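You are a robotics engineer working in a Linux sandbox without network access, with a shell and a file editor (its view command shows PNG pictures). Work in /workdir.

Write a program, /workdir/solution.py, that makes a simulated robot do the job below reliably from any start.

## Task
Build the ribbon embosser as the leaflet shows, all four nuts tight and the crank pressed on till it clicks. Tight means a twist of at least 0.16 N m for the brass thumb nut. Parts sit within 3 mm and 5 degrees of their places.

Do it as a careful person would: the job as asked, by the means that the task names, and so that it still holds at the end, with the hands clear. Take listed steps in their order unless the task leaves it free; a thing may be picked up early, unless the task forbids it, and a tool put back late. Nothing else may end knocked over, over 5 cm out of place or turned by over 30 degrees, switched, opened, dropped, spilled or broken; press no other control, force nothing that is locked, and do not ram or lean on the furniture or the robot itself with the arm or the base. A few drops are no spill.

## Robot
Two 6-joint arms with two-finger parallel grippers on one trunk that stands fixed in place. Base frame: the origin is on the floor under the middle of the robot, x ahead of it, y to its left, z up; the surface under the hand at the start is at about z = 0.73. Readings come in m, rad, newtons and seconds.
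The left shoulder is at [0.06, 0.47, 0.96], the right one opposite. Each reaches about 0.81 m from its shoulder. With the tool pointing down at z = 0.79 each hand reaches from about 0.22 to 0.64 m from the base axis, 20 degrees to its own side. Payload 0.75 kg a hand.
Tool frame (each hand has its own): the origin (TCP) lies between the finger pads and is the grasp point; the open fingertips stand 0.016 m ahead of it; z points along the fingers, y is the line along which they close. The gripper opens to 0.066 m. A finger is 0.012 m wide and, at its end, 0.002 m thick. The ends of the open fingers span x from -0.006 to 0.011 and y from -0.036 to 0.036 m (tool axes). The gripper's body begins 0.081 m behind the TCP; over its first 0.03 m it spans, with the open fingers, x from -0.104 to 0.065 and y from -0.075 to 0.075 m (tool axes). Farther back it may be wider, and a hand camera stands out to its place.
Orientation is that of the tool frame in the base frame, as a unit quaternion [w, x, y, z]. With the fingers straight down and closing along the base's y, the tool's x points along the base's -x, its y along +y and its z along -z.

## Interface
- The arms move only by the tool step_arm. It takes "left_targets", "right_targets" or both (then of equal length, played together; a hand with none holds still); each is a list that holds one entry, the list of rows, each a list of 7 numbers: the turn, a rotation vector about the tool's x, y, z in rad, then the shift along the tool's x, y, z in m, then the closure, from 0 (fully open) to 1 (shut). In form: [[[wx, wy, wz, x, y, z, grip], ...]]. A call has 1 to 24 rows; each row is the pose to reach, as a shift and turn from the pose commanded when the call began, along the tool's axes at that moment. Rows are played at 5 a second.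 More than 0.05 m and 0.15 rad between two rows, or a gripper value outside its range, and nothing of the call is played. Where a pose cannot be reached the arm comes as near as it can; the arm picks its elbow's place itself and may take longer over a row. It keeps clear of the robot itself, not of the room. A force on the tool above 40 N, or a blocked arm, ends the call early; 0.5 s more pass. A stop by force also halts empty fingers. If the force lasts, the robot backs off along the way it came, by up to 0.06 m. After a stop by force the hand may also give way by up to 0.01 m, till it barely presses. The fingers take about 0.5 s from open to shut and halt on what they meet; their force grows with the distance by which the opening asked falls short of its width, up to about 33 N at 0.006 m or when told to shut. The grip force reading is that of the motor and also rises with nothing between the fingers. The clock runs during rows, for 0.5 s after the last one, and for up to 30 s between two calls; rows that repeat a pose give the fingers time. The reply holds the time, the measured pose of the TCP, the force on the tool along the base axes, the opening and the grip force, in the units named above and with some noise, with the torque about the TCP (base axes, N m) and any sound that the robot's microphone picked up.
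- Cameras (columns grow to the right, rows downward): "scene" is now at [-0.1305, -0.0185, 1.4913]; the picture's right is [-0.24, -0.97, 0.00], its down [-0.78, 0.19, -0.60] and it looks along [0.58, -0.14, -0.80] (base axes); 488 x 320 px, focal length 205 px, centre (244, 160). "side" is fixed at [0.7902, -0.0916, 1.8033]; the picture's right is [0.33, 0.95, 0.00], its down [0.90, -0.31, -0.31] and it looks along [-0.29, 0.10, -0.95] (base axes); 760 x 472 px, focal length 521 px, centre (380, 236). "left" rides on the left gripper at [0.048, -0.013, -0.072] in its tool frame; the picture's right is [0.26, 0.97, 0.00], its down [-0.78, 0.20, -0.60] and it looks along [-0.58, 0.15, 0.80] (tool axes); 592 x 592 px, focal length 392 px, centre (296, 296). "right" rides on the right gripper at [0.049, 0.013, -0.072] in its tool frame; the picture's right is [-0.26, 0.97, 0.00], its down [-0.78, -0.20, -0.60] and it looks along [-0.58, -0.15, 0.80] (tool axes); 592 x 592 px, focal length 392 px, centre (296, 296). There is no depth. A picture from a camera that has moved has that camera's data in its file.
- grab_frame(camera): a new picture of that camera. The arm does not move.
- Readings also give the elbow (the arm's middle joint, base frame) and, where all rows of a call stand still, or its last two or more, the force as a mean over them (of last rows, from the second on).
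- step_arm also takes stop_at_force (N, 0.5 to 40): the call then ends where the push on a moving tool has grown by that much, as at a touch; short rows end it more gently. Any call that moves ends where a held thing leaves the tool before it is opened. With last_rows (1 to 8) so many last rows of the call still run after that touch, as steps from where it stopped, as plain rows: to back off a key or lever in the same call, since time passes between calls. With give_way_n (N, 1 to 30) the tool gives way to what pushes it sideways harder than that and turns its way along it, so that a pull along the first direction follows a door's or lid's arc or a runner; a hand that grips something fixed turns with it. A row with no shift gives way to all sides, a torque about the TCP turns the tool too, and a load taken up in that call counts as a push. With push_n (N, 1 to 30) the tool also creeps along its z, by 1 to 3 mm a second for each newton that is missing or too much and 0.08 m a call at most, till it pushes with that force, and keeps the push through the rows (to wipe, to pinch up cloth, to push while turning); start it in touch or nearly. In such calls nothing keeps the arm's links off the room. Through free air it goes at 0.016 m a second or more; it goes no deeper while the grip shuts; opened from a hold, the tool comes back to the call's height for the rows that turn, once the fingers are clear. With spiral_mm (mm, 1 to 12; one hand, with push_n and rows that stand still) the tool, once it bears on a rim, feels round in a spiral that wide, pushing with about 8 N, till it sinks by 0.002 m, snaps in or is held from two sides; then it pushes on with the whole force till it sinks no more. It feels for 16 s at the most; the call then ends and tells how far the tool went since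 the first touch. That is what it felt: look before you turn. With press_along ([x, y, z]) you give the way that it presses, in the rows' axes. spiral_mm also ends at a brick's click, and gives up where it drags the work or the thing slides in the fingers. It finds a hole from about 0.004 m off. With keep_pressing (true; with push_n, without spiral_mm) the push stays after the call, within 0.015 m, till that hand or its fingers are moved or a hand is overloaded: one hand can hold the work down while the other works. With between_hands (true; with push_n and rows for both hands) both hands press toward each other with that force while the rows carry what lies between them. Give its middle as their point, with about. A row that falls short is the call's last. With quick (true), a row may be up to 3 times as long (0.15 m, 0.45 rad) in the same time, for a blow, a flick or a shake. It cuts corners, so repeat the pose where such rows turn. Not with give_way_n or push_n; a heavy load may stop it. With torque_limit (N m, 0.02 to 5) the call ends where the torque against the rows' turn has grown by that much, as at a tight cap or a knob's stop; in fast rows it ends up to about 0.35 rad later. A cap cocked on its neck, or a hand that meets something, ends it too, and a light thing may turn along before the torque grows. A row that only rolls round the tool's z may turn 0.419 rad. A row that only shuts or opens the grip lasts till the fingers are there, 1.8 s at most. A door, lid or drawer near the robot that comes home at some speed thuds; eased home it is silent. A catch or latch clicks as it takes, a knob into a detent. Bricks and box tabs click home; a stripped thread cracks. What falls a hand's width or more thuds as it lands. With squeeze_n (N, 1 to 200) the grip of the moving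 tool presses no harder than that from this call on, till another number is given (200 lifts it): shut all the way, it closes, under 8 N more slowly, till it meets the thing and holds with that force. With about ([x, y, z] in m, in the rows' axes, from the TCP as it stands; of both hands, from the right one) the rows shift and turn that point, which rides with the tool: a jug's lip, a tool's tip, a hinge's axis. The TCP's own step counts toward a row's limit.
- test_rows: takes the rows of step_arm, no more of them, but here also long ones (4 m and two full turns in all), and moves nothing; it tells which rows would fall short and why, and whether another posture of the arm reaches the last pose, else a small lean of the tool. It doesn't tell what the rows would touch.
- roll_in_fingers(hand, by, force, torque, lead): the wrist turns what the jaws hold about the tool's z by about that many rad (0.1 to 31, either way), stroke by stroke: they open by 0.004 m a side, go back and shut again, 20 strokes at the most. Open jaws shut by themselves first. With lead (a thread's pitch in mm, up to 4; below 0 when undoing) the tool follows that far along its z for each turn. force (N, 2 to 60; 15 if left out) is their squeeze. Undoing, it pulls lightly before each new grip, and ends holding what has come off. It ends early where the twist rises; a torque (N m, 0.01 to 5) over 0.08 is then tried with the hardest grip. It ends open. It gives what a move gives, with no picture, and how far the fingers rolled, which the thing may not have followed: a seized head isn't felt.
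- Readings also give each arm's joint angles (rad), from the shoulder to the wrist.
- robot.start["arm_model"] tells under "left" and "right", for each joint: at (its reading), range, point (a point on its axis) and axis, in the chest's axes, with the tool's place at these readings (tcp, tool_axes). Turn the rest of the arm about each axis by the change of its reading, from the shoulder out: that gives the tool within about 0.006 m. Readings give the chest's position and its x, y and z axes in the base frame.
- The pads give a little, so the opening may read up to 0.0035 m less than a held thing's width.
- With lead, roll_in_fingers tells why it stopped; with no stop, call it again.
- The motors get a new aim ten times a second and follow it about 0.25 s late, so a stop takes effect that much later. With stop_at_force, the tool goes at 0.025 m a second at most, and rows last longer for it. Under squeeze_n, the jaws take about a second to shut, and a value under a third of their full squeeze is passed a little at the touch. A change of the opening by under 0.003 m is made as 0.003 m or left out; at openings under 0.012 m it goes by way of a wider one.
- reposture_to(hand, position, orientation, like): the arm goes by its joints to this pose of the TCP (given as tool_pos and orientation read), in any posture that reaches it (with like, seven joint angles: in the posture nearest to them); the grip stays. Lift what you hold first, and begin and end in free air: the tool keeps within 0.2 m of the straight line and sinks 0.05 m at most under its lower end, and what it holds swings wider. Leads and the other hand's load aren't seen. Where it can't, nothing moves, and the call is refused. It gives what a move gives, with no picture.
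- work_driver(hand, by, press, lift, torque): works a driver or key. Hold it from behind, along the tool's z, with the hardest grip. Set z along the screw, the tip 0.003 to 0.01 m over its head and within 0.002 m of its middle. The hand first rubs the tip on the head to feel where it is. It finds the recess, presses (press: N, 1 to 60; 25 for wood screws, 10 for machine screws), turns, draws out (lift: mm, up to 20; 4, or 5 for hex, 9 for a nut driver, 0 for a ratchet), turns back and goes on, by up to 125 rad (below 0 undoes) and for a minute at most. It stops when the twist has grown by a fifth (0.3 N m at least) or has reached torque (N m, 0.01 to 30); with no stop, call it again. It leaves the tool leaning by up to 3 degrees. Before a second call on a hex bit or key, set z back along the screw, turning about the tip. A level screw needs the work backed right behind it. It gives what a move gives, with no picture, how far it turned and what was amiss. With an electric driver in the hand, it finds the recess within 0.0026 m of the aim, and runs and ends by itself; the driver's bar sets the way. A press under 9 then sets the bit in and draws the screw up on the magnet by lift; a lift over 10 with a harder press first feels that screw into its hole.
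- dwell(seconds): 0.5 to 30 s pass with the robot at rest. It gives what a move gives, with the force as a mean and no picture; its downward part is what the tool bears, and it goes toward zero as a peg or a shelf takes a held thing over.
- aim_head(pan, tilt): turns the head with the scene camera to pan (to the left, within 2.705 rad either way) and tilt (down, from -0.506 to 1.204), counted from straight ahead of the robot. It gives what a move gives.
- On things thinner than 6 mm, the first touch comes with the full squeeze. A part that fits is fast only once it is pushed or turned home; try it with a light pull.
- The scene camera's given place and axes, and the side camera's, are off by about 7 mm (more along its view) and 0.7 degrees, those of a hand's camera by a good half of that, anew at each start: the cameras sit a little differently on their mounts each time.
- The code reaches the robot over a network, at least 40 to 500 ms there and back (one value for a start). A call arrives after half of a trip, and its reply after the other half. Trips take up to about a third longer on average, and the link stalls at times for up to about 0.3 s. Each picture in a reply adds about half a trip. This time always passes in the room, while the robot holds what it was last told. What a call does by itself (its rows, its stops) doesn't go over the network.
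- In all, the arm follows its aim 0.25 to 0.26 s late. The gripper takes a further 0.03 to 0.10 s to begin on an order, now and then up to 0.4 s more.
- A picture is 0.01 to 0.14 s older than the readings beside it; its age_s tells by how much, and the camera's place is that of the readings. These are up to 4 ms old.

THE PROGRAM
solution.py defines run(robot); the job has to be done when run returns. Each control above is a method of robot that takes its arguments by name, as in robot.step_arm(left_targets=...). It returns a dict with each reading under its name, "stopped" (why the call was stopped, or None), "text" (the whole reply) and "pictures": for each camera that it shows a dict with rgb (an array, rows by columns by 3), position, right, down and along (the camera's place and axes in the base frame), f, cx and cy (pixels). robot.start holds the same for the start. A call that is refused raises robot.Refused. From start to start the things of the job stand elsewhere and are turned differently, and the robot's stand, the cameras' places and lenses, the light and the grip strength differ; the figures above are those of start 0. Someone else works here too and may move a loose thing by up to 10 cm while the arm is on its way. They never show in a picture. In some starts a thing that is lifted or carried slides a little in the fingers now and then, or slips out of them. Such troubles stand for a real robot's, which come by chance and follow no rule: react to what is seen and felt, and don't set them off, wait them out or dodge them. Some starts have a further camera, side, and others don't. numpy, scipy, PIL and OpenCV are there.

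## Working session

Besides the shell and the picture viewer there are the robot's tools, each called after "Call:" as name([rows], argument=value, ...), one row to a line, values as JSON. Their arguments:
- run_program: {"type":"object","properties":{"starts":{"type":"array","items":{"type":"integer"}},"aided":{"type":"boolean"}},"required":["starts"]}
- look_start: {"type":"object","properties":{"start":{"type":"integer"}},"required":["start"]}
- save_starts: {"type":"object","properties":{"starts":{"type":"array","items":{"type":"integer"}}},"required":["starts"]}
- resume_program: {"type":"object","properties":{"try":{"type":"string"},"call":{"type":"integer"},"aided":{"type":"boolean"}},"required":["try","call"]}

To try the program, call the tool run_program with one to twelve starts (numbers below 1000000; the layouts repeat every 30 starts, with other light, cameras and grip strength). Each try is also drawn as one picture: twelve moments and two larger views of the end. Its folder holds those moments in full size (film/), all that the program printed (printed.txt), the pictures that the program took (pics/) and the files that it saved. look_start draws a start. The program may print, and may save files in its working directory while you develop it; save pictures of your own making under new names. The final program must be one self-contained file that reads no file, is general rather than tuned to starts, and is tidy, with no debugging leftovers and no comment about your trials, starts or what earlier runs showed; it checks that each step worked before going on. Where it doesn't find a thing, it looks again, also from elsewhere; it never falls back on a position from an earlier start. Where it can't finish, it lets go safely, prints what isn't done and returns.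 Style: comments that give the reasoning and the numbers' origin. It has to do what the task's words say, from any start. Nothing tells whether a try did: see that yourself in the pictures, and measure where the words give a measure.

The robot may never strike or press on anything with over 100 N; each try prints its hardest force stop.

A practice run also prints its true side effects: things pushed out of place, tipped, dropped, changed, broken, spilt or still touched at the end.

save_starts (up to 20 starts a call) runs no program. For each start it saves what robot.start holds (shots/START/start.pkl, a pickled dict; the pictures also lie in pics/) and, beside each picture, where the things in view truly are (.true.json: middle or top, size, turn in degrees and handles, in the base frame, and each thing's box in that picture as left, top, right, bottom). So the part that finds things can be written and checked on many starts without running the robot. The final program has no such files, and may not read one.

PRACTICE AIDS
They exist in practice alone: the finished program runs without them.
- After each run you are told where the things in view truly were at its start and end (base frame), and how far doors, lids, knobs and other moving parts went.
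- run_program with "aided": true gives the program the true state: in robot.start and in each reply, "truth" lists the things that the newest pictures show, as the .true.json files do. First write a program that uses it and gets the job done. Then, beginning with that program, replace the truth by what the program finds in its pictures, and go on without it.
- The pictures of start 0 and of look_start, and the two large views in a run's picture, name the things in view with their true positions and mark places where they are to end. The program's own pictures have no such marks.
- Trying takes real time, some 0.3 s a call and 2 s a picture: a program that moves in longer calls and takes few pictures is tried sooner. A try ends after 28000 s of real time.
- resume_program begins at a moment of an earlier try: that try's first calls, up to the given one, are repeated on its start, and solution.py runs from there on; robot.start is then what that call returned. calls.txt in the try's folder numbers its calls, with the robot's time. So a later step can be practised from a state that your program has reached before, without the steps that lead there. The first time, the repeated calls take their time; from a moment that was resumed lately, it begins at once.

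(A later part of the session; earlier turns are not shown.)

```bash
cd /workdir; ls; ls src dev; wc -l src/*.py
```

```text
__pycache__
dev
pics
runs
shots
solution.py
src
start0
dev:
b3.pkl
build.sh
found0.pkl
found103.pkl
found137.pkl
found170.pkl
found206.pkl
found22.pkl
found238.pkl
found249.pkl
found27.pkl
found35.pkl
found66.pkl
h1.pkl
hand.py
hooks.py
lg.sh
lib0.py
mont.py
plot.py
resume.txt
shapes.py
smoke.py
stiff.py
sv.py
t_all.py
t_col.py
t_cov.py
t_d2.py
t_dbg.py
t_det.py
t_far.py
t_far2.py
t_far3.py
t_miss.py
t_ov.py
t_plan.py
t_plan2.py
t_sur.py
tail_a.py
tail_b.py
tail_c.py
tail_e.py
tail_x.py
util.py
v1.py
v2.py
v3.py
v4.py
v5.py

src:
a_base.py
b_solid.py
c_view.py
d_hand.py
e_kit.py
f_arm.py
g_room.py
h_bench.py
i_plan.py
j_survey.py
k_handling.py
l_seats.py
m_nuts.py
n_crank.py
z_run.py
    85 src/a_base.py
   146 src/b_solid.py
   216 src/c_view.py
    63 src/d_hand.py
   183 src/e_kit.py
   212 src/f_arm.py
    65 src/g_room.py
   237 src/h_bench.py
   152 src/i_plan.py
   274 src/j_survey.py
   135 src/k_handling.py
   175 src/l_seats.py
   110 src/m_nuts.py
    83 src/n_crank.py
    95 src/z_run.py
  2231 total
```

```bash
cd /workdir; cat src/n_crank.py src/z_run.py; cat dev/tail_x.py dev/tail_b.py dev/hooks.py dev/build.sh
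```

```text
# ---------------------------------------------------------------- the crank
# As it lies it can only go on with its arm about level. Its bore is loose until the click, so if it
# were let go like that it would swing and work its way off. The click takes up to 25 N, more than a grip
# holds or the soft waist joint gives, so the gripper is used as a clamp.

HANDLE, BOSS = np.array([42, -22, 0]) * MM, np.array([0, -5.4, 0]) * MM     # on the crank; the boss is behind the hub
POST_EDGE = np.array([-31, -56, 0]) * MM        # where the inner finger's face, less its taper, meets the near right post


class Cranker(NutRunner):
    def wind_down(self, arm):
        """Takes the handle round to the bottom, letting it turn in a light grip."""
        tool, crank = arm.pose, arm.pose @ arm.held[1]
        axis, handle = self.frame[:3, 1], apply(crank, HANDLE)
        angle = np.arctan2(crank[:3, 0] @ self.frame[:3, 0], -crank[:3, 0] @ self.frame[:3, 2])
        relief, options = self.relief(), []
        for along in np.arange(-20 * DEG, angle, 10 * DEG):         # how far the hand turns with it
            tools = np.array([turn(share * angle * axis, crank[:3, 3]) @ turn(share * (along - angle) * axis, handle) @ tool
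                              for share in np.linspace(0, 1, 16)[1:]])
            whole = np.r_[tools, approach(tools[-1])]
            if relief.clear(whole, finger_points(arm.width + GAPS[1]), 0).all():
                options.append((strain(arm.joints(whole)).max() + 0.8 * (1 + tools[-1, 2, 2]) - 0.2 * along, tools))
        cost, tools = min(options, key=lambda option: option[0], default=(np.inf, None))
        if not np.isfinite(cost):
            raise Trouble("the hand has no room to turn the crank down")
        try:
            arm.grip(0, squeeze_n=4)
            arm.follow((arm.joints(tools), SLOW), free=False)
            arm.reach(pose(1.5 * MM * axis) @ tools[-1])
            arm.held = arm.held[0], inv(arm.pose) @ turn(angle * axis, crank[:3, 3]) @ crank
        finally:
            arm.grip(arm.opening, squeeze_n=200)

    def clamping_pose(self, arm, frame, boss):
        """The hand's pose for pinching the crank's boss and the near post together, and the width of that pinch.

        The closing line is slewed by 15 degrees, so that the outer finger reaches the hub's axis while
        the inner one stays short of the bearing. The fingers pass under the bar and over the feed table.
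        """
        slew, corner, options = turn(15 * DEG * Z), boss + [-2 * MM, 0, 1 * MM], []        # the fingertip's upper corner leads
        width = (POST_EDGE - corner) @ slew[:3, 1]
        for lean in np.arange(45, 66, 5) * DEG:
            tool = (frame @ pose(corner) @ slew @ turn(-lean * Y) @ DOWN @ turn(np.pi * Z)
                    @ pose(-TIP - [4.9 * MM, width / 2, 0]))
            options.append((strain(arm.joints(approach(tool))).max() + abs(lean - 55 * DEG), tool))
        cost, tool = min(options, key=lambda option: option[0])
        if not np.isfinite(cost):
            raise Trouble("the %s hand can't reach round the crank" % arm.side)
        return tool, width

    def press_on(self, arm, thing, seat):
        """Squeezes the hanging crank onto its shaft till it clicks, the arm helping if need be."""
        inward = self.frame[:3, 1]
        for _ in range(3):
            if arm.clicked:
                break
            view = self.look_at(arm, thing.middle, 0.14, 45 * DEG, 20 * DEG)
            fit = self.sight_in_seat(arm, view, thing, seat, 12 * MM)
            if fit.score < 0.3:
                raise Trouble("the crank isn't seen on its shaft")
            thing.pose = self.frame @ fit.pose
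            tool, width = self.clamping_pose(arm, self.frame_as_seen(arm, view, seat.pose[:3, 3]), apply(fit.pose, BOSS))
            too_wide = width > FULL_OPENING - 4 * MM
            if too_wide:                # it is first nudged along with the back of the inner finger
                tool = tool @ pose((FULL_OPENING + 12 * MM) * Y)
            self.travel(arm, arm.joints(tool @ pose(-APPROACH * Z)))
            arm.follow((arm.line(tool @ pose(-30 * MM * Z)), SLOW))
            arm.reach(tool)
            if too_wide:
                arm.follow((arm.line(pose((width - 48 * MM) * inward) @ tool), GENTLE), free=False)
            else:
                arm.grip(0)
                for force in (0, 5, 10):        # more, and the robot takes its arm for blocked
                    if not arm.clicked:
                        arm.press(arm.pose, force * inward)
                arm.press(arm.pose, 0 * inward)
                arm.grip(FULL_OPENING)
            arm.reach(tool)
            arm.draw_back()
        if not arm.clicked:
            raise Trouble("the crank doesn't click")


# ---------------------------------------------------------------- the job

ATTEMPTS = 7


class Builder(Cranker):
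    def put_in(self, seat):
        """Fetches a part and lets go of it in its seat. Returns the arm that sees it best, and how high it may have stuck."""
        arm, station, T = self.fetch(seat.kind, seat.stations(self.frame))
        home = pose(-station.drop * seat.axis) @ inv(self.frame) @ T
        self.arms[1].clicked = False
        try:
            if seat.kind is SPRING:
                self.push_home(arm, seat, home)
            elif seat.kind is TRAY:
                self.plant(arm, seat, home, station.drop)
            else:
                self.insert(arm, seat, home, station.drop)
            if seat.kind is CRANK:
                self.wind_down(arm)
        except Trouble:
            if arm.width > EMPTY:       # back out, the way it came
                now, axis = arm.pose @ arm.held[1], unit(station.way)
                self.bring(arm, pose(station.way - (now - T)[:3, 3] @ axis * axis) @ now, free=False)
            raise
        self.let_go(arm)
        return self.other(arm) if seat.kind is TRAY else arm, station.drop + 8 * MM

    def finish(self, seat, arm, highest):
        """Does what is left to do for a part that is in its seat, and makes sure that it is home."""
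        thing = self.busy_with
        if seat.kind is NUT:
            self.screw_down(thing, seat)
            return
        if seat.kind is CRANK:
            arm = self.arms[1]
            self.press_on(arm, thing, seat)
        T = self.inspect(arm, thing, seat, highest)
        if T is None or not seat.takes(T):
            raise Trouble("the %s isn't seen home" % seat.name)
        thing.seat = seat.pose

    def recover(self, seat):
        """After a mishap: empties the hands and finds the part again. True if it can be finished where it is."""
        self.empty_hands()
        thing, near = self.busy_with, None
        if thing is not None:
            thing.seat, thing.way_out, thing.votes, near = None, None, 0, thing.middle
            if np.linalg.norm((near - apply(self.frame, seat.pose[:3, 3]))[:2]) < 40 * MM:
                T = self.inspect(self.arms[int(seat.pose[1, 3] <= 0)], thing, seat, seat.depth)
                if T is not None:
                    thing.pose = self.frame @ T
                    if seat.takes(T) or seat.kind in (NUT, CRANK):
                        return True
                    thing.way_out = (seat.depth + HOVER - (T - seat.pose)[:3, 3] @ seat.axis) * seat.axis
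                    return False
            if thing.middle[2] > self.frame[2, 3] + thing.kind.radius:
                self.things.remove(thing)       # it has fallen
        self.busy_with = None
        self.survey(near)
        return False

    def fill(self, seat):
        """Fits one part, and starts over from what it then sees whenever something goes wrong."""
        for attempt in range(ATTEMPTS):
            try:
                if attempt and self.recover(seat):
                    self.finish(seat, self.arms[int(seat.pose[1, 3] <= 0)], 0)
                else:
                    self.finish(seat, *self.put_in(seat))
                self.busy_with = None
                return
            except (Trouble, self.robot.Refused) as trouble:
                print("%s: %s" % (seat.name, trouble))
        raise Trouble("the %s can't be fitted" % seat.name)


def run(robot):
    builder, left = Builder(robot), list(SEATS)
    try:
        builder.get_ready()
        builder.survey()
        while left:
            builder.fill(left[0])
            del left[0]
    except (Trouble, robot.Refused) as trouble:
        print("Stopped, for %s. Not done: %s." % (trouble, ", ".join(seat.name for seat in left)))
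    for _ in range(3):
        with contextlib.suppress(Trouble, robot.Refused):
            builder.empty_hands()
            break
    if not left:
        print("The embosser is built.")
def run(robot):
    b,resumed=begin(robot,Builder)
    for a in b.arms: a.look()
    b.things=[t for t in b.things if t.seat is not None]
    for t in pickle.load(open('/workdir/runs/024_start24/state_surveyed_383.pkl','rb'))['things']:
        if t['seat'] is None: b.things.append(Thing(globals()[t['kind']],t['pose']));b.things[-1].votes=3
    far=SEATS[16];far.releases=far.releases[-1:]
    def hard():
        for t in b.loose(TRAY): t.setbacks[:]=3;t.setbacks[[378,544,405]]=0
        try: b.fill(far)
        finally:
            for t in b.loose(TRAY): t.setbacks[:]=0
    for job in (lambda:b.fill(SEATS[14]),hard,lambda:b.fill(SEATS[17]),lambda:b.fill(SEATS[18])):
        try: job()
        except Trouble as e:
            print('TROUBLE',e);b.recover()
        save(b,'job')

KT={'white lower bearing':WHITE,'black middle bearing':BLACK,'blue upper bearing':BLUE,'red buffer spring':SPRING,'bridge bar':BAR,'feed table':TRAY,'black plain roller':PLAIN,'brass pattern roller':BRASS,'brass thumb nut':NUT}
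def from_truth(b,tr):
    c=[t for t in tr if t['name']=='black plain roller']
    for t in tr:
        k=KT.get(t['name'])
        if k is None: continue
        c=np.array(t['centre']);yaw=t['yaw']*DEG+(np.pi/2 if k in(WHITE,BLACK,BLUE,TRAY,BAR) else 0)
        T=pose(c) if k is PLAIN else pose(c+[0,.011,0]) if k is BRASS else pose([c[0],c[1],t['foot_top_z'][0]])@turn(yaw*Z)
        n=Thing(k,T)
        if all(np.linalg.norm(o.middle-n.middle)>0.012 for o in b.things): b.things.append(n)
def save(b,name): pickle.dump(snapshot(b),open('state_%s_%d.pkl'%(name,CALLS[0]),'wb'));log('SAVED',name,CALLS[0])
def begin(robot,cls):
    c=Counting(robot)
    if 'left' in robot.start.get('pictures',{}) and 'right' in robot.start['pictures'] and robot.start.get('clock',9)<1:
        b=_B[0]=cls(c);return b,False
    c.start=pickle.load(open('/workdir/shots/24/start.pkl','rb'));b=_B[0]=cls(c)
    f=open('/workdir/dev/resume.txt').read().strip()
    restore(b,pickle.load(open(f,'rb')));CALLS[0]=int(f.split('_')[-1][:-4]);return b,True

# ---- development hooks
import pickle,time,sys
np.set_printoptions(precision=2,suppress=True,linewidth=200)
_LOG=open('log.txt','w');_B=[None]
def log(*a): print('%d'%CALLS[0],*a,file=_LOG,flush=True)
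CALLS=[0]
class Counting:
    def __init__(s,r): s.r=r;s.start=r.start;s.Refused=r.Refused;s.last=r.start;s.truth=r.start.get('truth')
    def __getattr__(s,n):
        f=getattr(s.r,n)
        def g(**k):
            r=f(**k);CALLS[0]+=1
            if 'clock' in r and 'left_tool_pos' in r: s.last=r
            if r.get('truth'): s.truth=r['truth']
            t=r.get('text','')
            extra=[l for l in t.split('\n') if l and "joints allow a turn" not in l and "stops so far" not in l and not l.startswith(('clock','left_','right_','chest','head','picture'))]
            if (extra or r.get('stopped')) and n!='grab_frame': log('  TEXT',n,r.get('stopped'),extra)
            return r
        return g
def snapshot(b):
    K={id(v):k for k,v in globals().items() if isinstance(v,Kind)}
    return dict(frame=b.frame,things=[dict(t.__dict__,kind=K[id(t.kind)],views=[],guesses=[]) for t in b.things],
        arms=[{k:(v if k!='held' or v is None else (b.things.index(v[0]),v[1])) for k,v in a.__dict__.items() if k not in('robot','reply','last_view')} for a in b.arms],
        sightings=[(b.arms.index(s[0]),)+s[1:] for s in b.sightings],extra={k:v for k,v in b.__dict__.items() if k not in('frame','things','arms','sightings','robot','busy_with')})
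def restore(b,d):
    b.frame=d['frame'];b.things=[];b.__dict__.update(d['extra'])
    for t in d['things']:
        k=globals()[t['kind']];n=Thing(k,None);n.__dict__.update(t,kind=k,setbacks=n.setbacks);b.things.append(n)
    for a,s in zip(b.arms,d['arms']):
        a.__dict__.update(s);a.origin=s.get('origin',a.command)
        if a.held: a.held=(b.things[a.held[0]],a.held[1])
    b.sightings=[(b.arms[s[0]],)+s[1:] for s in d['sightings']]
_look=Arm.look
def look(s):
    v=_look(s);b=_B[0]
    pickle.dump(dict(pic=dict(rgb=cv2.imencode('.png',v.rgb.astype(np.uint8))[1],f=v.f,cx=v.centre[0]+.5,cy=v.centre[1]+.5,position=v.given[:3,3],right=v.given[:3,0],down=v.given[:3,1],along=v.given[:3,2]),call=CALLS[0],side=s.side,camera=v.camera,given=v.given,q=v.q,width=s.width,tool=s.pose,truth=s.robot.truth,state=snapshot(b)),open('view%04d.pkl'%CALLS[0],'wb'))
    return v
Arm.look=look
_find=find
def find(view,solid,guess,prior,*a,**k):
    f=_find(view,solid,guess,prior,*a,**k);e=f.pose@inv(guess)
    if sys._getframe(2).f_code.co_name!='sight_in_seat' or sys._getframe(1).f_code.co_name=='frame_as_seen': log('  find %s score %.2f n %d shift %s turn %s'%(sys._getframe(1).f_code.co_name,f.score,f.count,(f.pose[:3,3]-guess[:3,3])*1e3,to_twist(e)[:3]/DEG))
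    return f
_grip=Arm.grip
def grip(s,o,**k):
    _grip(s,o,**k)
    if o==0 and sys._getframe(1).f_code.co_name!='tighten': log('  grip width %.1f force %.1f'%(s.width*1e3,s.reply[s.side+'_finger_force']),'miss',s.pose[:3,:3].T@(s.tool(s.aim)[:3,3]-s.pose[:3,3])*1e3,'lean %.0f'%(np.arccos(-s.pose[2,2])/DEG))
Arm.grip=grip
def tr(b,name):
    return [(t['centre'],t['yaw'],t['tilt']) for t in b.robot.truth if name in t['name']]
def wrench(a): return np.r_[a.reply[a.side+'_contact_force']],np.r_[a.reply[a.side+'_wrist_torque']]
_play=Arm.play;_DUMP=open('plays.pkl','wb')
def play(s,c,**k):
    r=False
    try: _play(s,c,**k);r=True
    finally: pickle.dump(dict(call=CALLS[0],side=s.side,command=s.command,aim=s.aim,q=s.q,push=s.push,wrench=np.r_[wrench(s)],width=s.width,held=s.held is not None,ok=r),_DUMP);_DUMP.flush()
    if sys._getframe(2).f_code.co_name in('screw_down','tighten','wind_down') and s.opening==0: log('   st',apply(inv(_B[0].frame)@s.pose,TIP)*1e3,'w %.1f tw %.2f d %.0f'%(s.width*1e3,twist(s),(s.command-s.q)[5]*1e3))
Arm.play=play

def wrap(cls,name,fn):
    old=getattr(cls,name)
    def new(*a,**k):
        r=old(*a,**k);fn(r,*a,**k);return r
    setattr(cls,name,new)
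def held_at(b,a):
    P=inv(b.frame)@a.pose@a.held[1];return P[:3,3]*1e3
wrap(Handler,'bring',lambda r,b,a,T,step=0,free=True: free or log('   bring',held_at(b,a),'miss',r*1e3,wrench(a)[0]))
wrap(Arm,'press',lambda r,a,T,f,*t: log('   press',np.round(f,1),'tip',apply(inv(_B[0].frame)@a.pose,TIP)*1e3,'w %.1f'%(a.width*1e3),*wrench(a)))
def _chosen(r,b,kind,goals):
    t,a,n,sy,st=r;log('PLAN',kind.name,apply(inv(b.frame),t.middle)*1e3,a.side,'grip',n,'goal %d'%goals.index(st) if st in goals else apply(inv(b.frame),st.pose[:3,3])*1e3)
wrap(Handler,'choose',_chosen)
wrap(Handler,'fetch',lambda r,b,k,g: log('FETCHED goal',g.index(r[1]),'drop',r[1].drop*1e3,'q',r[0].joints(r[2]@inv(r[0].held[1]))))
def _sis(f,b,a,v,t,seat,hi):
    home=seat.pose
    e=f.pose@inv(home);log(' HOME? %.2f n %d'%(f.score,f.count),(apply(f.pose,t.kind.middle)-apply(home,t.kind.middle))*1e3,to_twist(e)[:3]/DEG)
wrap(Fitter,"sight_in_seat",_sis)
wrap(NutRunner,'gauge',lambda r,b,*a: log(' GAUGE %.1f'%(r[0]*1e3),r[1]*1e3,[(t['centre'],t['yaw']) for t in (b.robot.truth or []) if 'nut' in t['name'] and np.linalg.norm(t['centre']-apply(b.frame,a[2].pose[:3,3]))<0.025]))
_bs=best_stroke
def best_stroke(*a):
    r=_bs(*a);log('STROKE',r[0].side,'lean %.0f arc %d'%(np.arccos(-r[1][0][2,2])/DEG,7.5*len(r[1])-7.5),r[0].joints(r[1][[0,-1]]).ravel());return r
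def _surv(r,b,near=None): log('SURVEY',len(b.things),[(t.kind.name[:7],*(apply(inv(b.frame),t.middle)*1e3).round().astype(int).tolist(),round(float(t.votes))) for t in b.loose() if near is None or np.linalg.norm((t.middle-near)[:2])<0.13])
wrap(Surveyor,'survey',_surv)
_T=Trouble.__init__
def _ti(s,m): Exception.__init__(s,m);log('TROUBLE',m)
Trouble.__init__=_ti
wrap(Fitter,'watch',lambda T,b,w,a,seat: log(' WATCH',(T[:3,3]-seat.pose[:3,3])*1e3,'lean',np.arcsin(T[:2,2])/DEG,'yaw %.1f'%(np.arcsin(T[0,1])/DEG)))
#!/bin/sh
# dev/build.sh [tail] -> solution.py
cd /workdir; cat src/*.py "$@" > solution.py; python3 -m py_compile solution.py && echo built $(wc -l < solution.py) lines
```

```bash
cd /workdir; cat src/a_base.py src/f_arm.py src/g_room.py
```

```text
import contextlib
import copy
import itertools

import cv2
import numpy as np
from scipy.linalg import block_diag
from scipy.optimize import least_squares
from scipy.spatial import ConvexHull
from scipy.spatial.distance import cdist
from scipy.spatial.transform import Rotation

MM = 0.001
DEG = np.pi / 180
X, Y, Z = np.eye(3)


# ---------------------------------------------------------------- poses (4 x 4 matrices)

def pose(position=(0, 0, 0), axes=None):
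    T = np.eye(4)
    T[:3, 3] = position
    if axes is not None:
        T[:3, :3] = axes
    return T


def turn(vector, about=(0, 0, 0)):
    """The turn by a rotation vector round a point."""
    R = cv2.Rodrigues(np.asarray(vector, float))[0]
    return pose(about - R @ about, R)


def spins(axis, angles):
    """A stack of turns round the x, y or z axis (0, 1 or 2)."""
    i, j = (axis + 1) % 3, (axis + 2) % 3
    T = np.tile(np.eye(4), np.shape(angles) + (1, 1))
    T[..., i, i] = T[..., j, j] = np.cos(angles)
    T[..., j, i] = np.sin(angles)
    T[..., i, j] = -T[..., j, i]
    return T


def inv(T):
    return pose(-T[:3, :3].T @ T[:3, 3], T[:3, :3].T)


def apply(T, points):
    """Points moved by a pose, or by each pose of a stack."""
    shift = T[:3, 3] if T.ndim == 2 else T[..., None, :3, 3]
    return points @ np.swapaxes(T[..., :3, :3], -1, -2) + shift


def to_twist(T):
    """Rotation vector and shift, in the order that step_arm's rows have them."""
    return np.r_[Rotation.from_matrix(T[:3, :3]).as_rotvec(), T[:3, 3]]


def from_twist(v):
    return pose(v[3:]) @ turn(v[:3])


def between(A, B, share):
    return A @ from_twist(to_twist(inv(A) @ B) * share)


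def apart(A, B):
    """Distance and angle between two poses."""
    v = to_twist(inv(A) @ B)
    return np.linalg.norm(v[3:]), np.linalg.norm(v[:3])


def unit(v):
    return v / np.maximum(np.linalg.norm(v, axis=-1, keepdims=True), 1e-12)


def swing(a, b):
    """The rotation vector of the shortest turn that takes direction a to direction b."""
    axis = np.cross(a, b) + 1e-9 * np.cross(a, np.roll(a, 1))       # any axis will do for opposites
    return unit(axis) * np.arctan2(np.linalg.norm(axis), np.dot(a, b))


def nearest_rotation(M):
    u, _, vt = np.linalg.svd(M)
    return u @ vt


# ---------------------------------------------------------------- the arms
# Joints: waist, shoulder, elbow, forearm roll, wrist pitch, wrist roll. Lengths and ranges are those
# of robot.start["arm_model"], the ranges less a margin for the commands' lead.

UPPER_ARM, FOREARM, HAND = np.array([0.0595, 0, 0.3]), 0.3, 0.1998
LOWEST = np.array([-3.0, -1.7, 0.45, -2.95, 0.15, -2.98])      # short of a straight elbow and wrist
HIGHEST = np.array([3.0, 1.22, 3.0, 2.95, 2.1, 2.98])
FAST, SLOW, GENTLE = 35 * MM, 10 * MM, 3 * MM                   # a row's length, at five rows a second
STIFFNESS = np.array([65, 240, 240, 50, 50, 8.0])             # N m / rad, from torque readings against lag


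class Trouble(Exception):
    """Something didn't go as planned; whoever catches this looks again and tries anew."""


class Stopped(Trouble):
    """The robot ended a move early."""


def strain(q):
    """A cost for postures near the ends of the joints' ranges, infinite beyond them."""
    room = np.minimum(q - LOWEST, HIGHEST - q)
    cost = (np.clip(1 - room / [0.2, 0.1, 0.35, 0.3, 0.35, 0.2], 0, 1) ** 2).sum(-1)
    return np.where((room >= 0).all(-1), cost, np.inf)


class Arm:
    """Poses are where the tool truly is: the readings with the calibrated errors taken out."""

    def __init__(self, robot, side):
        self.robot, self.side, self.sign = robot, side, 1 if side == "left" else -1
        chest = pose(robot.start["chest position"], np.array(robot.start["chest axes"]).T)
        self.shoulder = chest @ pose(robot.start["arm_model"][side]["point"][1])
        self.errors = np.zeros(12)          # offsets of the six joints, then a twist of the fingers
        self.mount = from_twist(np.array(CAMERA_MOUNTS[side]))
        self.trim = np.zeros((2, 6))        # what has been learnt about sag and friction, see lead
        self.push = np.zeros(6)             # where each command stands in its joint's play, -1 to 1
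        self.opening, self.last_view = FULL_OPENING, None
        self.held, self.taken_at = None, None       # a thing with its pose in the hand; the tool's pose at the grasp
        self.clicked = False                # whether a click was heard since this was last reset
        self.read(robot.start)
        self.origin = self.command = self.aim = self.q      # rows count from the origin
        self.adrift = False                 # whether a stop has made the origin unsure
        self.stated_mount = inv(self.by_readings(self.q)) @ View(robot.start["pictures"][side]).given

    def by_readings(self, q):
        q = np.moveaxis(q, -1, 0)
        return (self.shoulder @ spins(2, q[0]) @ spins(1, q[1]) @ pose(UPPER_ARM) @ spins(1, q[2]) @ pose(FOREARM * Z)
                @ spins(2, q[3]) @ spins(1, q[4]) @ spins(2, q[5]) @ pose(HAND * Z))

    def readings_for(self, T):
        """The joint readings for a pose, elbow up; out of reach, the elbow comes out straight."""
        T = inv(self.shoulder) @ T
        x, y, z = np.moveaxis(T[..., :3, 3] - HAND * T[..., :3, 2], -1, 0)
        upper, kink = np.linalg.norm(UPPER_ARM), np.arctan2(UPPER_ARM[0], UPPER_ARM[2])
        bend = np.arccos(np.clip((x * x + y * y + z * z - upper ** 2 - FOREARM ** 2) / (2 * upper * FOREARM), -1, 1))
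        waist = np.arctan2(y, x)
        lean = np.arctan2(np.hypot(x, y), z) - np.arctan2(FOREARM * np.sin(bend), upper + FOREARM * np.cos(bend))
        W = spins(1, -lean - bend) @ spins(2, -waist) @ T
        return np.stack([waist, lean - kink, bend + kink, np.arctan2(W[..., 1, 2], W[..., 0, 2]),
                         np.arccos(np.clip(W[..., 2, 2], -1, 1)), np.arctan2(W[..., 2, 1], -W[..., 2, 0])], -1)

    def tool(self, q, errors=None):
        errors = self.errors if errors is None else errors
        return self.by_readings(q + errors[:6]) @ from_twist(errors[6:])

    def joints(self, T):
        q = self.readings_for(T @ inv(from_twist(self.errors[6:]))) - self.errors[:6]
        q[..., 2] -= 1.0 * (q[..., 2] + self.errors[2] < 0.2)         # keep what is out of reach out of range
        return (q + np.pi) % (2 * np.pi) - np.pi

    @property
    def pose(self):
        return self.tool(self.q)

    def bearing(self, point):
        """The direction in which the shoulder sees a point."""
        toward = point - self.shoulder[:3, 3]
        return np.arctan2(toward[..., 1], toward[..., 0])

    def solids(self):
        """The hand's body, its fingers, and what they hold, with their poses."""
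        T = self.pose
        return [(BODY, T), (fingers(self.width), T)] + ([(self.held[0].kind.solid, T @ self.held[1])] if self.held else [])

    def read(self, reply):
        # The position is read more finely than the joints, and these more finely than the quaternion.
        q = np.array(reply[self.side + "_joint angles"])[[0, 1, 3, 4, 5, 6]]
        q[[0, 3, 5]] *= -self.sign
        self.q = self.readings_for(pose(reply[self.side + "_tool_pos"], self.by_readings(q)[:3, :3]))
        self.width = reply[self.side + "_gripper_width"]
        self.reply = reply
        self.clicked |= any(sound in reply.get("text", "") for sound in ("click", "snap"))

    def reposture(self, q):
        """Goes to a posture by an absolute command, from which the relative ones then count."""
        T = self.by_readings(q)
        like = np.insert(q * np.where(np.isin(range(6), (0, 3, 5)), -self.sign, 1), 2, 0)
        self.read(self.robot.reposture_to(hand=self.side, position=T[:3, 3].tolist(), like=like.tolist(),
                                          orientation=np.roll(Rotation.from_matrix(T[:3, :3]).as_quat(), 1).tolist()))
        self.origin = self.command = self.aim = q
        self.adrift = False

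    def divided(self, path, step, angle):
        """A joint path with points put in, so that the tool moves and turns no more than that between two."""
        fine = [path[0]]
        for a, b in zip(path, path[1:]):
            poses = self.by_readings(np.linspace(a, b, 5))
            moves = np.array([apart(A, B) for A, B in zip(poses, poses[1:])]).max(0) * 4
            fine += list(np.linspace(a, b, int(np.ceil(max(moves[0] / step, moves[1] / angle, 1))) + 1)[1:])
        return np.array(fine)

    def play(self, commands, **options):
        """Sends joint commands as rows."""
        commands = self.divided([self.origin, *np.minimum(commands, HIGHEST + [0.05, 0, 0.1, 0.1, 0.09, 0.07])], 0.047, 0.14)[1:]
        grip = float(np.clip(1 - self.opening / FULL_OPENING, 0, 1))
        for k in range(0, len(commands), 24):
            rows = [[*to_twist(T).tolist(), grip] for T in inv(self.by_readings(self.origin)) @ self.by_readings(commands[k:k + 24])]
            self.read(self.robot.step_arm(**{self.side + "_targets": [rows]}, **options))
            self.origin = self.command = commands[k:k + 24][-1]
            if self.reply["stopped"] or "out of reach" in self.reply["text"]:
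                self.origin = self.aim = self.q         # the robot now counts from where it is
                self.command, self.adrift = self.q + self.lead(self.q)[0], True
                raise Stopped("the %s arm: %s" % (self.side, self.reply["stopped"] or "out of reach"))

    def lead(self, q):
        """What a command must add to a joint angle against sag, and against friction while it grows.

        Both were measured by moving the joints to and fro; the shoulder's grow with the reach.
        """
        reach = 0.306 * np.sin(q[1] + 0.196) + FOREARM * np.sin(q[1] + q[2])
        sag = [0, -37 * reach, -8.5 * np.sin(q[1] + q[2]), 6.5 * np.sin(q[3]) * np.sin(q[4]), 0, 0]
        return np.array([sag, [3.0, 4 + 24 * reach, 7.5, 3.0, 3.5, 3.0]]) * 1e-3 + self.trim

    def follow(self, *legs, free=True, wait=0, **options):
        """Moves along joint paths, each given with the length of its rows, after waiting so many rows for the fingers.

        Friction acts like play in each joint, so the command leads in the direction of travel.
        What is still missing at the end of a move in free air goes to improve the lead.
        """
        commands, last = [self.command] * wait, self.q
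        for path, step in legs:
            for q in self.divided([last, *path], step, 4 * step)[1:]:
                self.push = np.clip(self.push + (q - last) / 0.002, -1, 1)
                sag, friction = self.lead(q)
                commands.append(q + sag + self.push * friction)
                last = q
        self.aim = last
        self.play(commands + commands[-1:] * (len(commands) > 2), **options)
        if free:
            rest = np.clip(self.aim - self.q, -0.012, 0.012)
            limits = np.array([[6, 30, 25, 8, 12, 6], [1.5, 6, 4, 1.5, 2, 1.5]]) * 1e-3
            self.trim = np.clip(self.trim + [0.55 * rest, 0.15 * self.push * rest], -limits, limits)

    def line(self, T, start=None):
        """The joint path that takes the tool straight to a pose."""
        start = self.pose if start is None else start
        distance, angle = apart(start, T)
        shares = np.linspace(0, 1, int(max(distance / (8 * MM), angle / 0.06)) + 2)
        path = self.joints(np.array([between(start, T, share) for share in shares]))
        if (path < LOWEST - 0.06).any() or (path > HIGHEST + 0.02).any() or np.abs(np.diff(path, axis=0)).max() > 0.6:
            raise Trouble("a straight move would leave the %s arm's reach" % self.side)
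        return path[1:]

    def reach(self, T):
        """Goes the last short way to a pose, and makes up for what it misses."""
        self.follow((self.line(T), GENTLE * 1.5), free=False)
        if apart(self.pose, T)[0] > 1.5 * MM:
            self.follow((self.line(T), GENTLE), free=False)

    def draw_back(self):
        """Takes the fingers away from what they were at, slowly at first."""
        near = self.pose @ pose(-15 * MM * Z)
        far = self.joints(self.pose @ pose(-APPROACH * Z))
        self.follow((self.line(near), GENTLE * 1.5), ([far] if strain(far) < np.inf else [], SLOW), free=not self.adrift)

    def slopes(self, q):
        """How fast the fingertips shift and turn with each joint: six rows of six."""
        T, moved = self.tool(q), self.tool(q + 1e-5 * np.eye(6))
        turns = Rotation.from_matrix(moved[:, :3, :3] @ T[:3, :3].T).as_rotvec()
        return np.c_[apply(moved, TIP[None])[:, 0] - apply(T, TIP), turns] / 1e-5

    def leaning(self, T, force, torque=(0, 0, 0), rows=4):
        """Commands under which the fingertips, held back at a pose, come to exert a force and a torque.

        Merely aiming beyond the pose would also push sideways, since the joints yield unequally.
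        """
        self.aim = self.joints(T)
        bend = self.slopes(self.aim) @ np.r_[force, torque] / STIFFNESS
        sag, friction = self.lead(self.aim)
        self.push = np.clip(bend / friction, -1, 1)
        return list(np.linspace(self.command, self.aim + sag + self.push * friction + bend, rows + 1)[1:])

    def press(self, T, force, torque=(0, 0, 0)):
        self.play(self.leaning(T, force, torque))

    def grip(self, opening, **options):
        """Opens the fingers that far, or shuts them with 0."""
        self.opening = opening
        self.play([self.command] * 2, **options)

    def look(self):
        """A picture from the hand, with the calibrated pose of the camera and the fingers masked."""
        view = View(self.robot.grab_frame(camera=self.side)["pictures"][self.side])
        self.q = view.q = self.readings_for(view.given @ inv(self.stated_mount))
        view.camera = self.pose @ self.mount
        view.hand = fingers(self.width), self.pose
        view.free = 1.0 - cv2.dilate(view.cover(*view.hand), np.ones((7, 7))).astype(np.float32)
        self.last_view = view
        return view


# ---------------------------------------------------------------- obstacles and routes

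class Relief:
    """The height of everything, on a millimetre grid, grown by each of several margins."""

    MARGINS = (1, 5, 12, 20)
    CORNER, SHAPE = np.array([-0.1, -0.8]), (1600, 1100)
    DECK_FRONT, DECK_TOP = 0.2, 0.835       # the robot's own deck, as the scene and side cameras show it

    def __init__(self, floor, solids):
        height = np.full(self.SHAPE, floor / MM, np.float32)
        height[:, :int((self.DECK_FRONT - self.CORNER[0]) / MM)] = self.DECK_TOP / MM
        triangles = np.concatenate([np.zeros((0, 3, 3))] + [apply(T, s.triangles) for s, T in solids])
        triangles = triangles[np.cross(triangles[:, 1] - triangles[:, 0], triangles[:, 2] - triangles[:, 0])[:, 2] > 1e-9]
        tops = triangles[..., 2].max(1) / MM
        cells = ((triangles[..., :2] - self.CORNER) / MM * 8).round().astype(np.int32)
        for k in np.argsort(tops):
            cv2.fillConvexPoly(height, cells[k], float(tops[k]), shift=3)
        self.height = height
        self.grown = [cv2.dilate(height, np.ones((2 * m + 1, 2 * m + 1))) + m for m in self.MARGINS]

    def at(self, points, heights=None):
        cells = np.clip((points[..., :2] - self.CORNER) / MM + 0.5, 0, np.array(self.SHAPE[::-1]) - 1).astype(np.int32)
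        return (self.height if heights is None else heights).take(cells[..., 1] * self.SHAPE[1] + cells[..., 0]) * MM

    def room(self, tools, points, level):
        """For each tool pose, the least height of the points over the relief grown by that level's margin."""
        points = apply(tools, points)
        return (points[..., 2] - self.at(points, self.grown[level])).min(-1)

    def clear(self, tools, points, level):
        """Which poses keep these points clear by that level's margin, and the hand's body by the next."""
        return (self.room(tools, points, level) > 0) & (self.room(tools, BODY_POINTS, level + 1) > 0)


def route(arm, relief, goal, points):
    """Three legs that lead to the goal: out of the near things, across, and in again.

    The ways out draw back along the fingers or rise straight up, and then raise the whole arm at
    the shoulder, which is never out of reach. points are the fingers and what they hold.
    """
    def clear(path, level):
        return relief.clear(arm.tool(arm.divided(path, (4 + 5 * level) * MM, 0.03 + 0.03 * level)[1:]), points, level).all()

    def ways_out(q, needs_must=False):
        ways = []
        for back, rise in ((0, 0), (0.03, 0), (0.07, 0), (0, 0.04), (0, 0.08), (0.02, 0.05)):
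            drawn = arm.joints(pose(rise * Z) @ arm.tool(q) @ pose(-back * Z))
            if back + rise and (np.abs(drawn - q).max() > 1 or strain(drawn) == np.inf):
                continue
            for lift in (0, 0.06, 0.14, 0.25, 0.4, 0.6):
                path = [q, drawn, drawn - [0, lift, 0, 0, 0, 0]]
                if relief.clear(arm.tool(path[-1]), points, 2):
                    if clear(path, 0):
                        ways.append((back + rise + 0.6 * lift + (0 if clear(path, 1) else 0.3), path))
                    elif needs_must:    # a hand that is already hard by something leaves the way it came
                        ways.append((10 - 10 * (rise if arm.held else back) + lift, path))
        return ways

    for (_, out), (_, into) in sorted(itertools.product(ways_out(arm.q, True), ways_out(goal)), key=lambda w: w[0][0] + w[1][0]):
        if clear([out[-1], into[-1]], 2):
            return (out[1:], 2 * SLOW), (into[-1:], FAST), (into[-2::-1], 1.5 * SLOW)
    raise Trouble("no free way for the %s arm" % arm.side)
```

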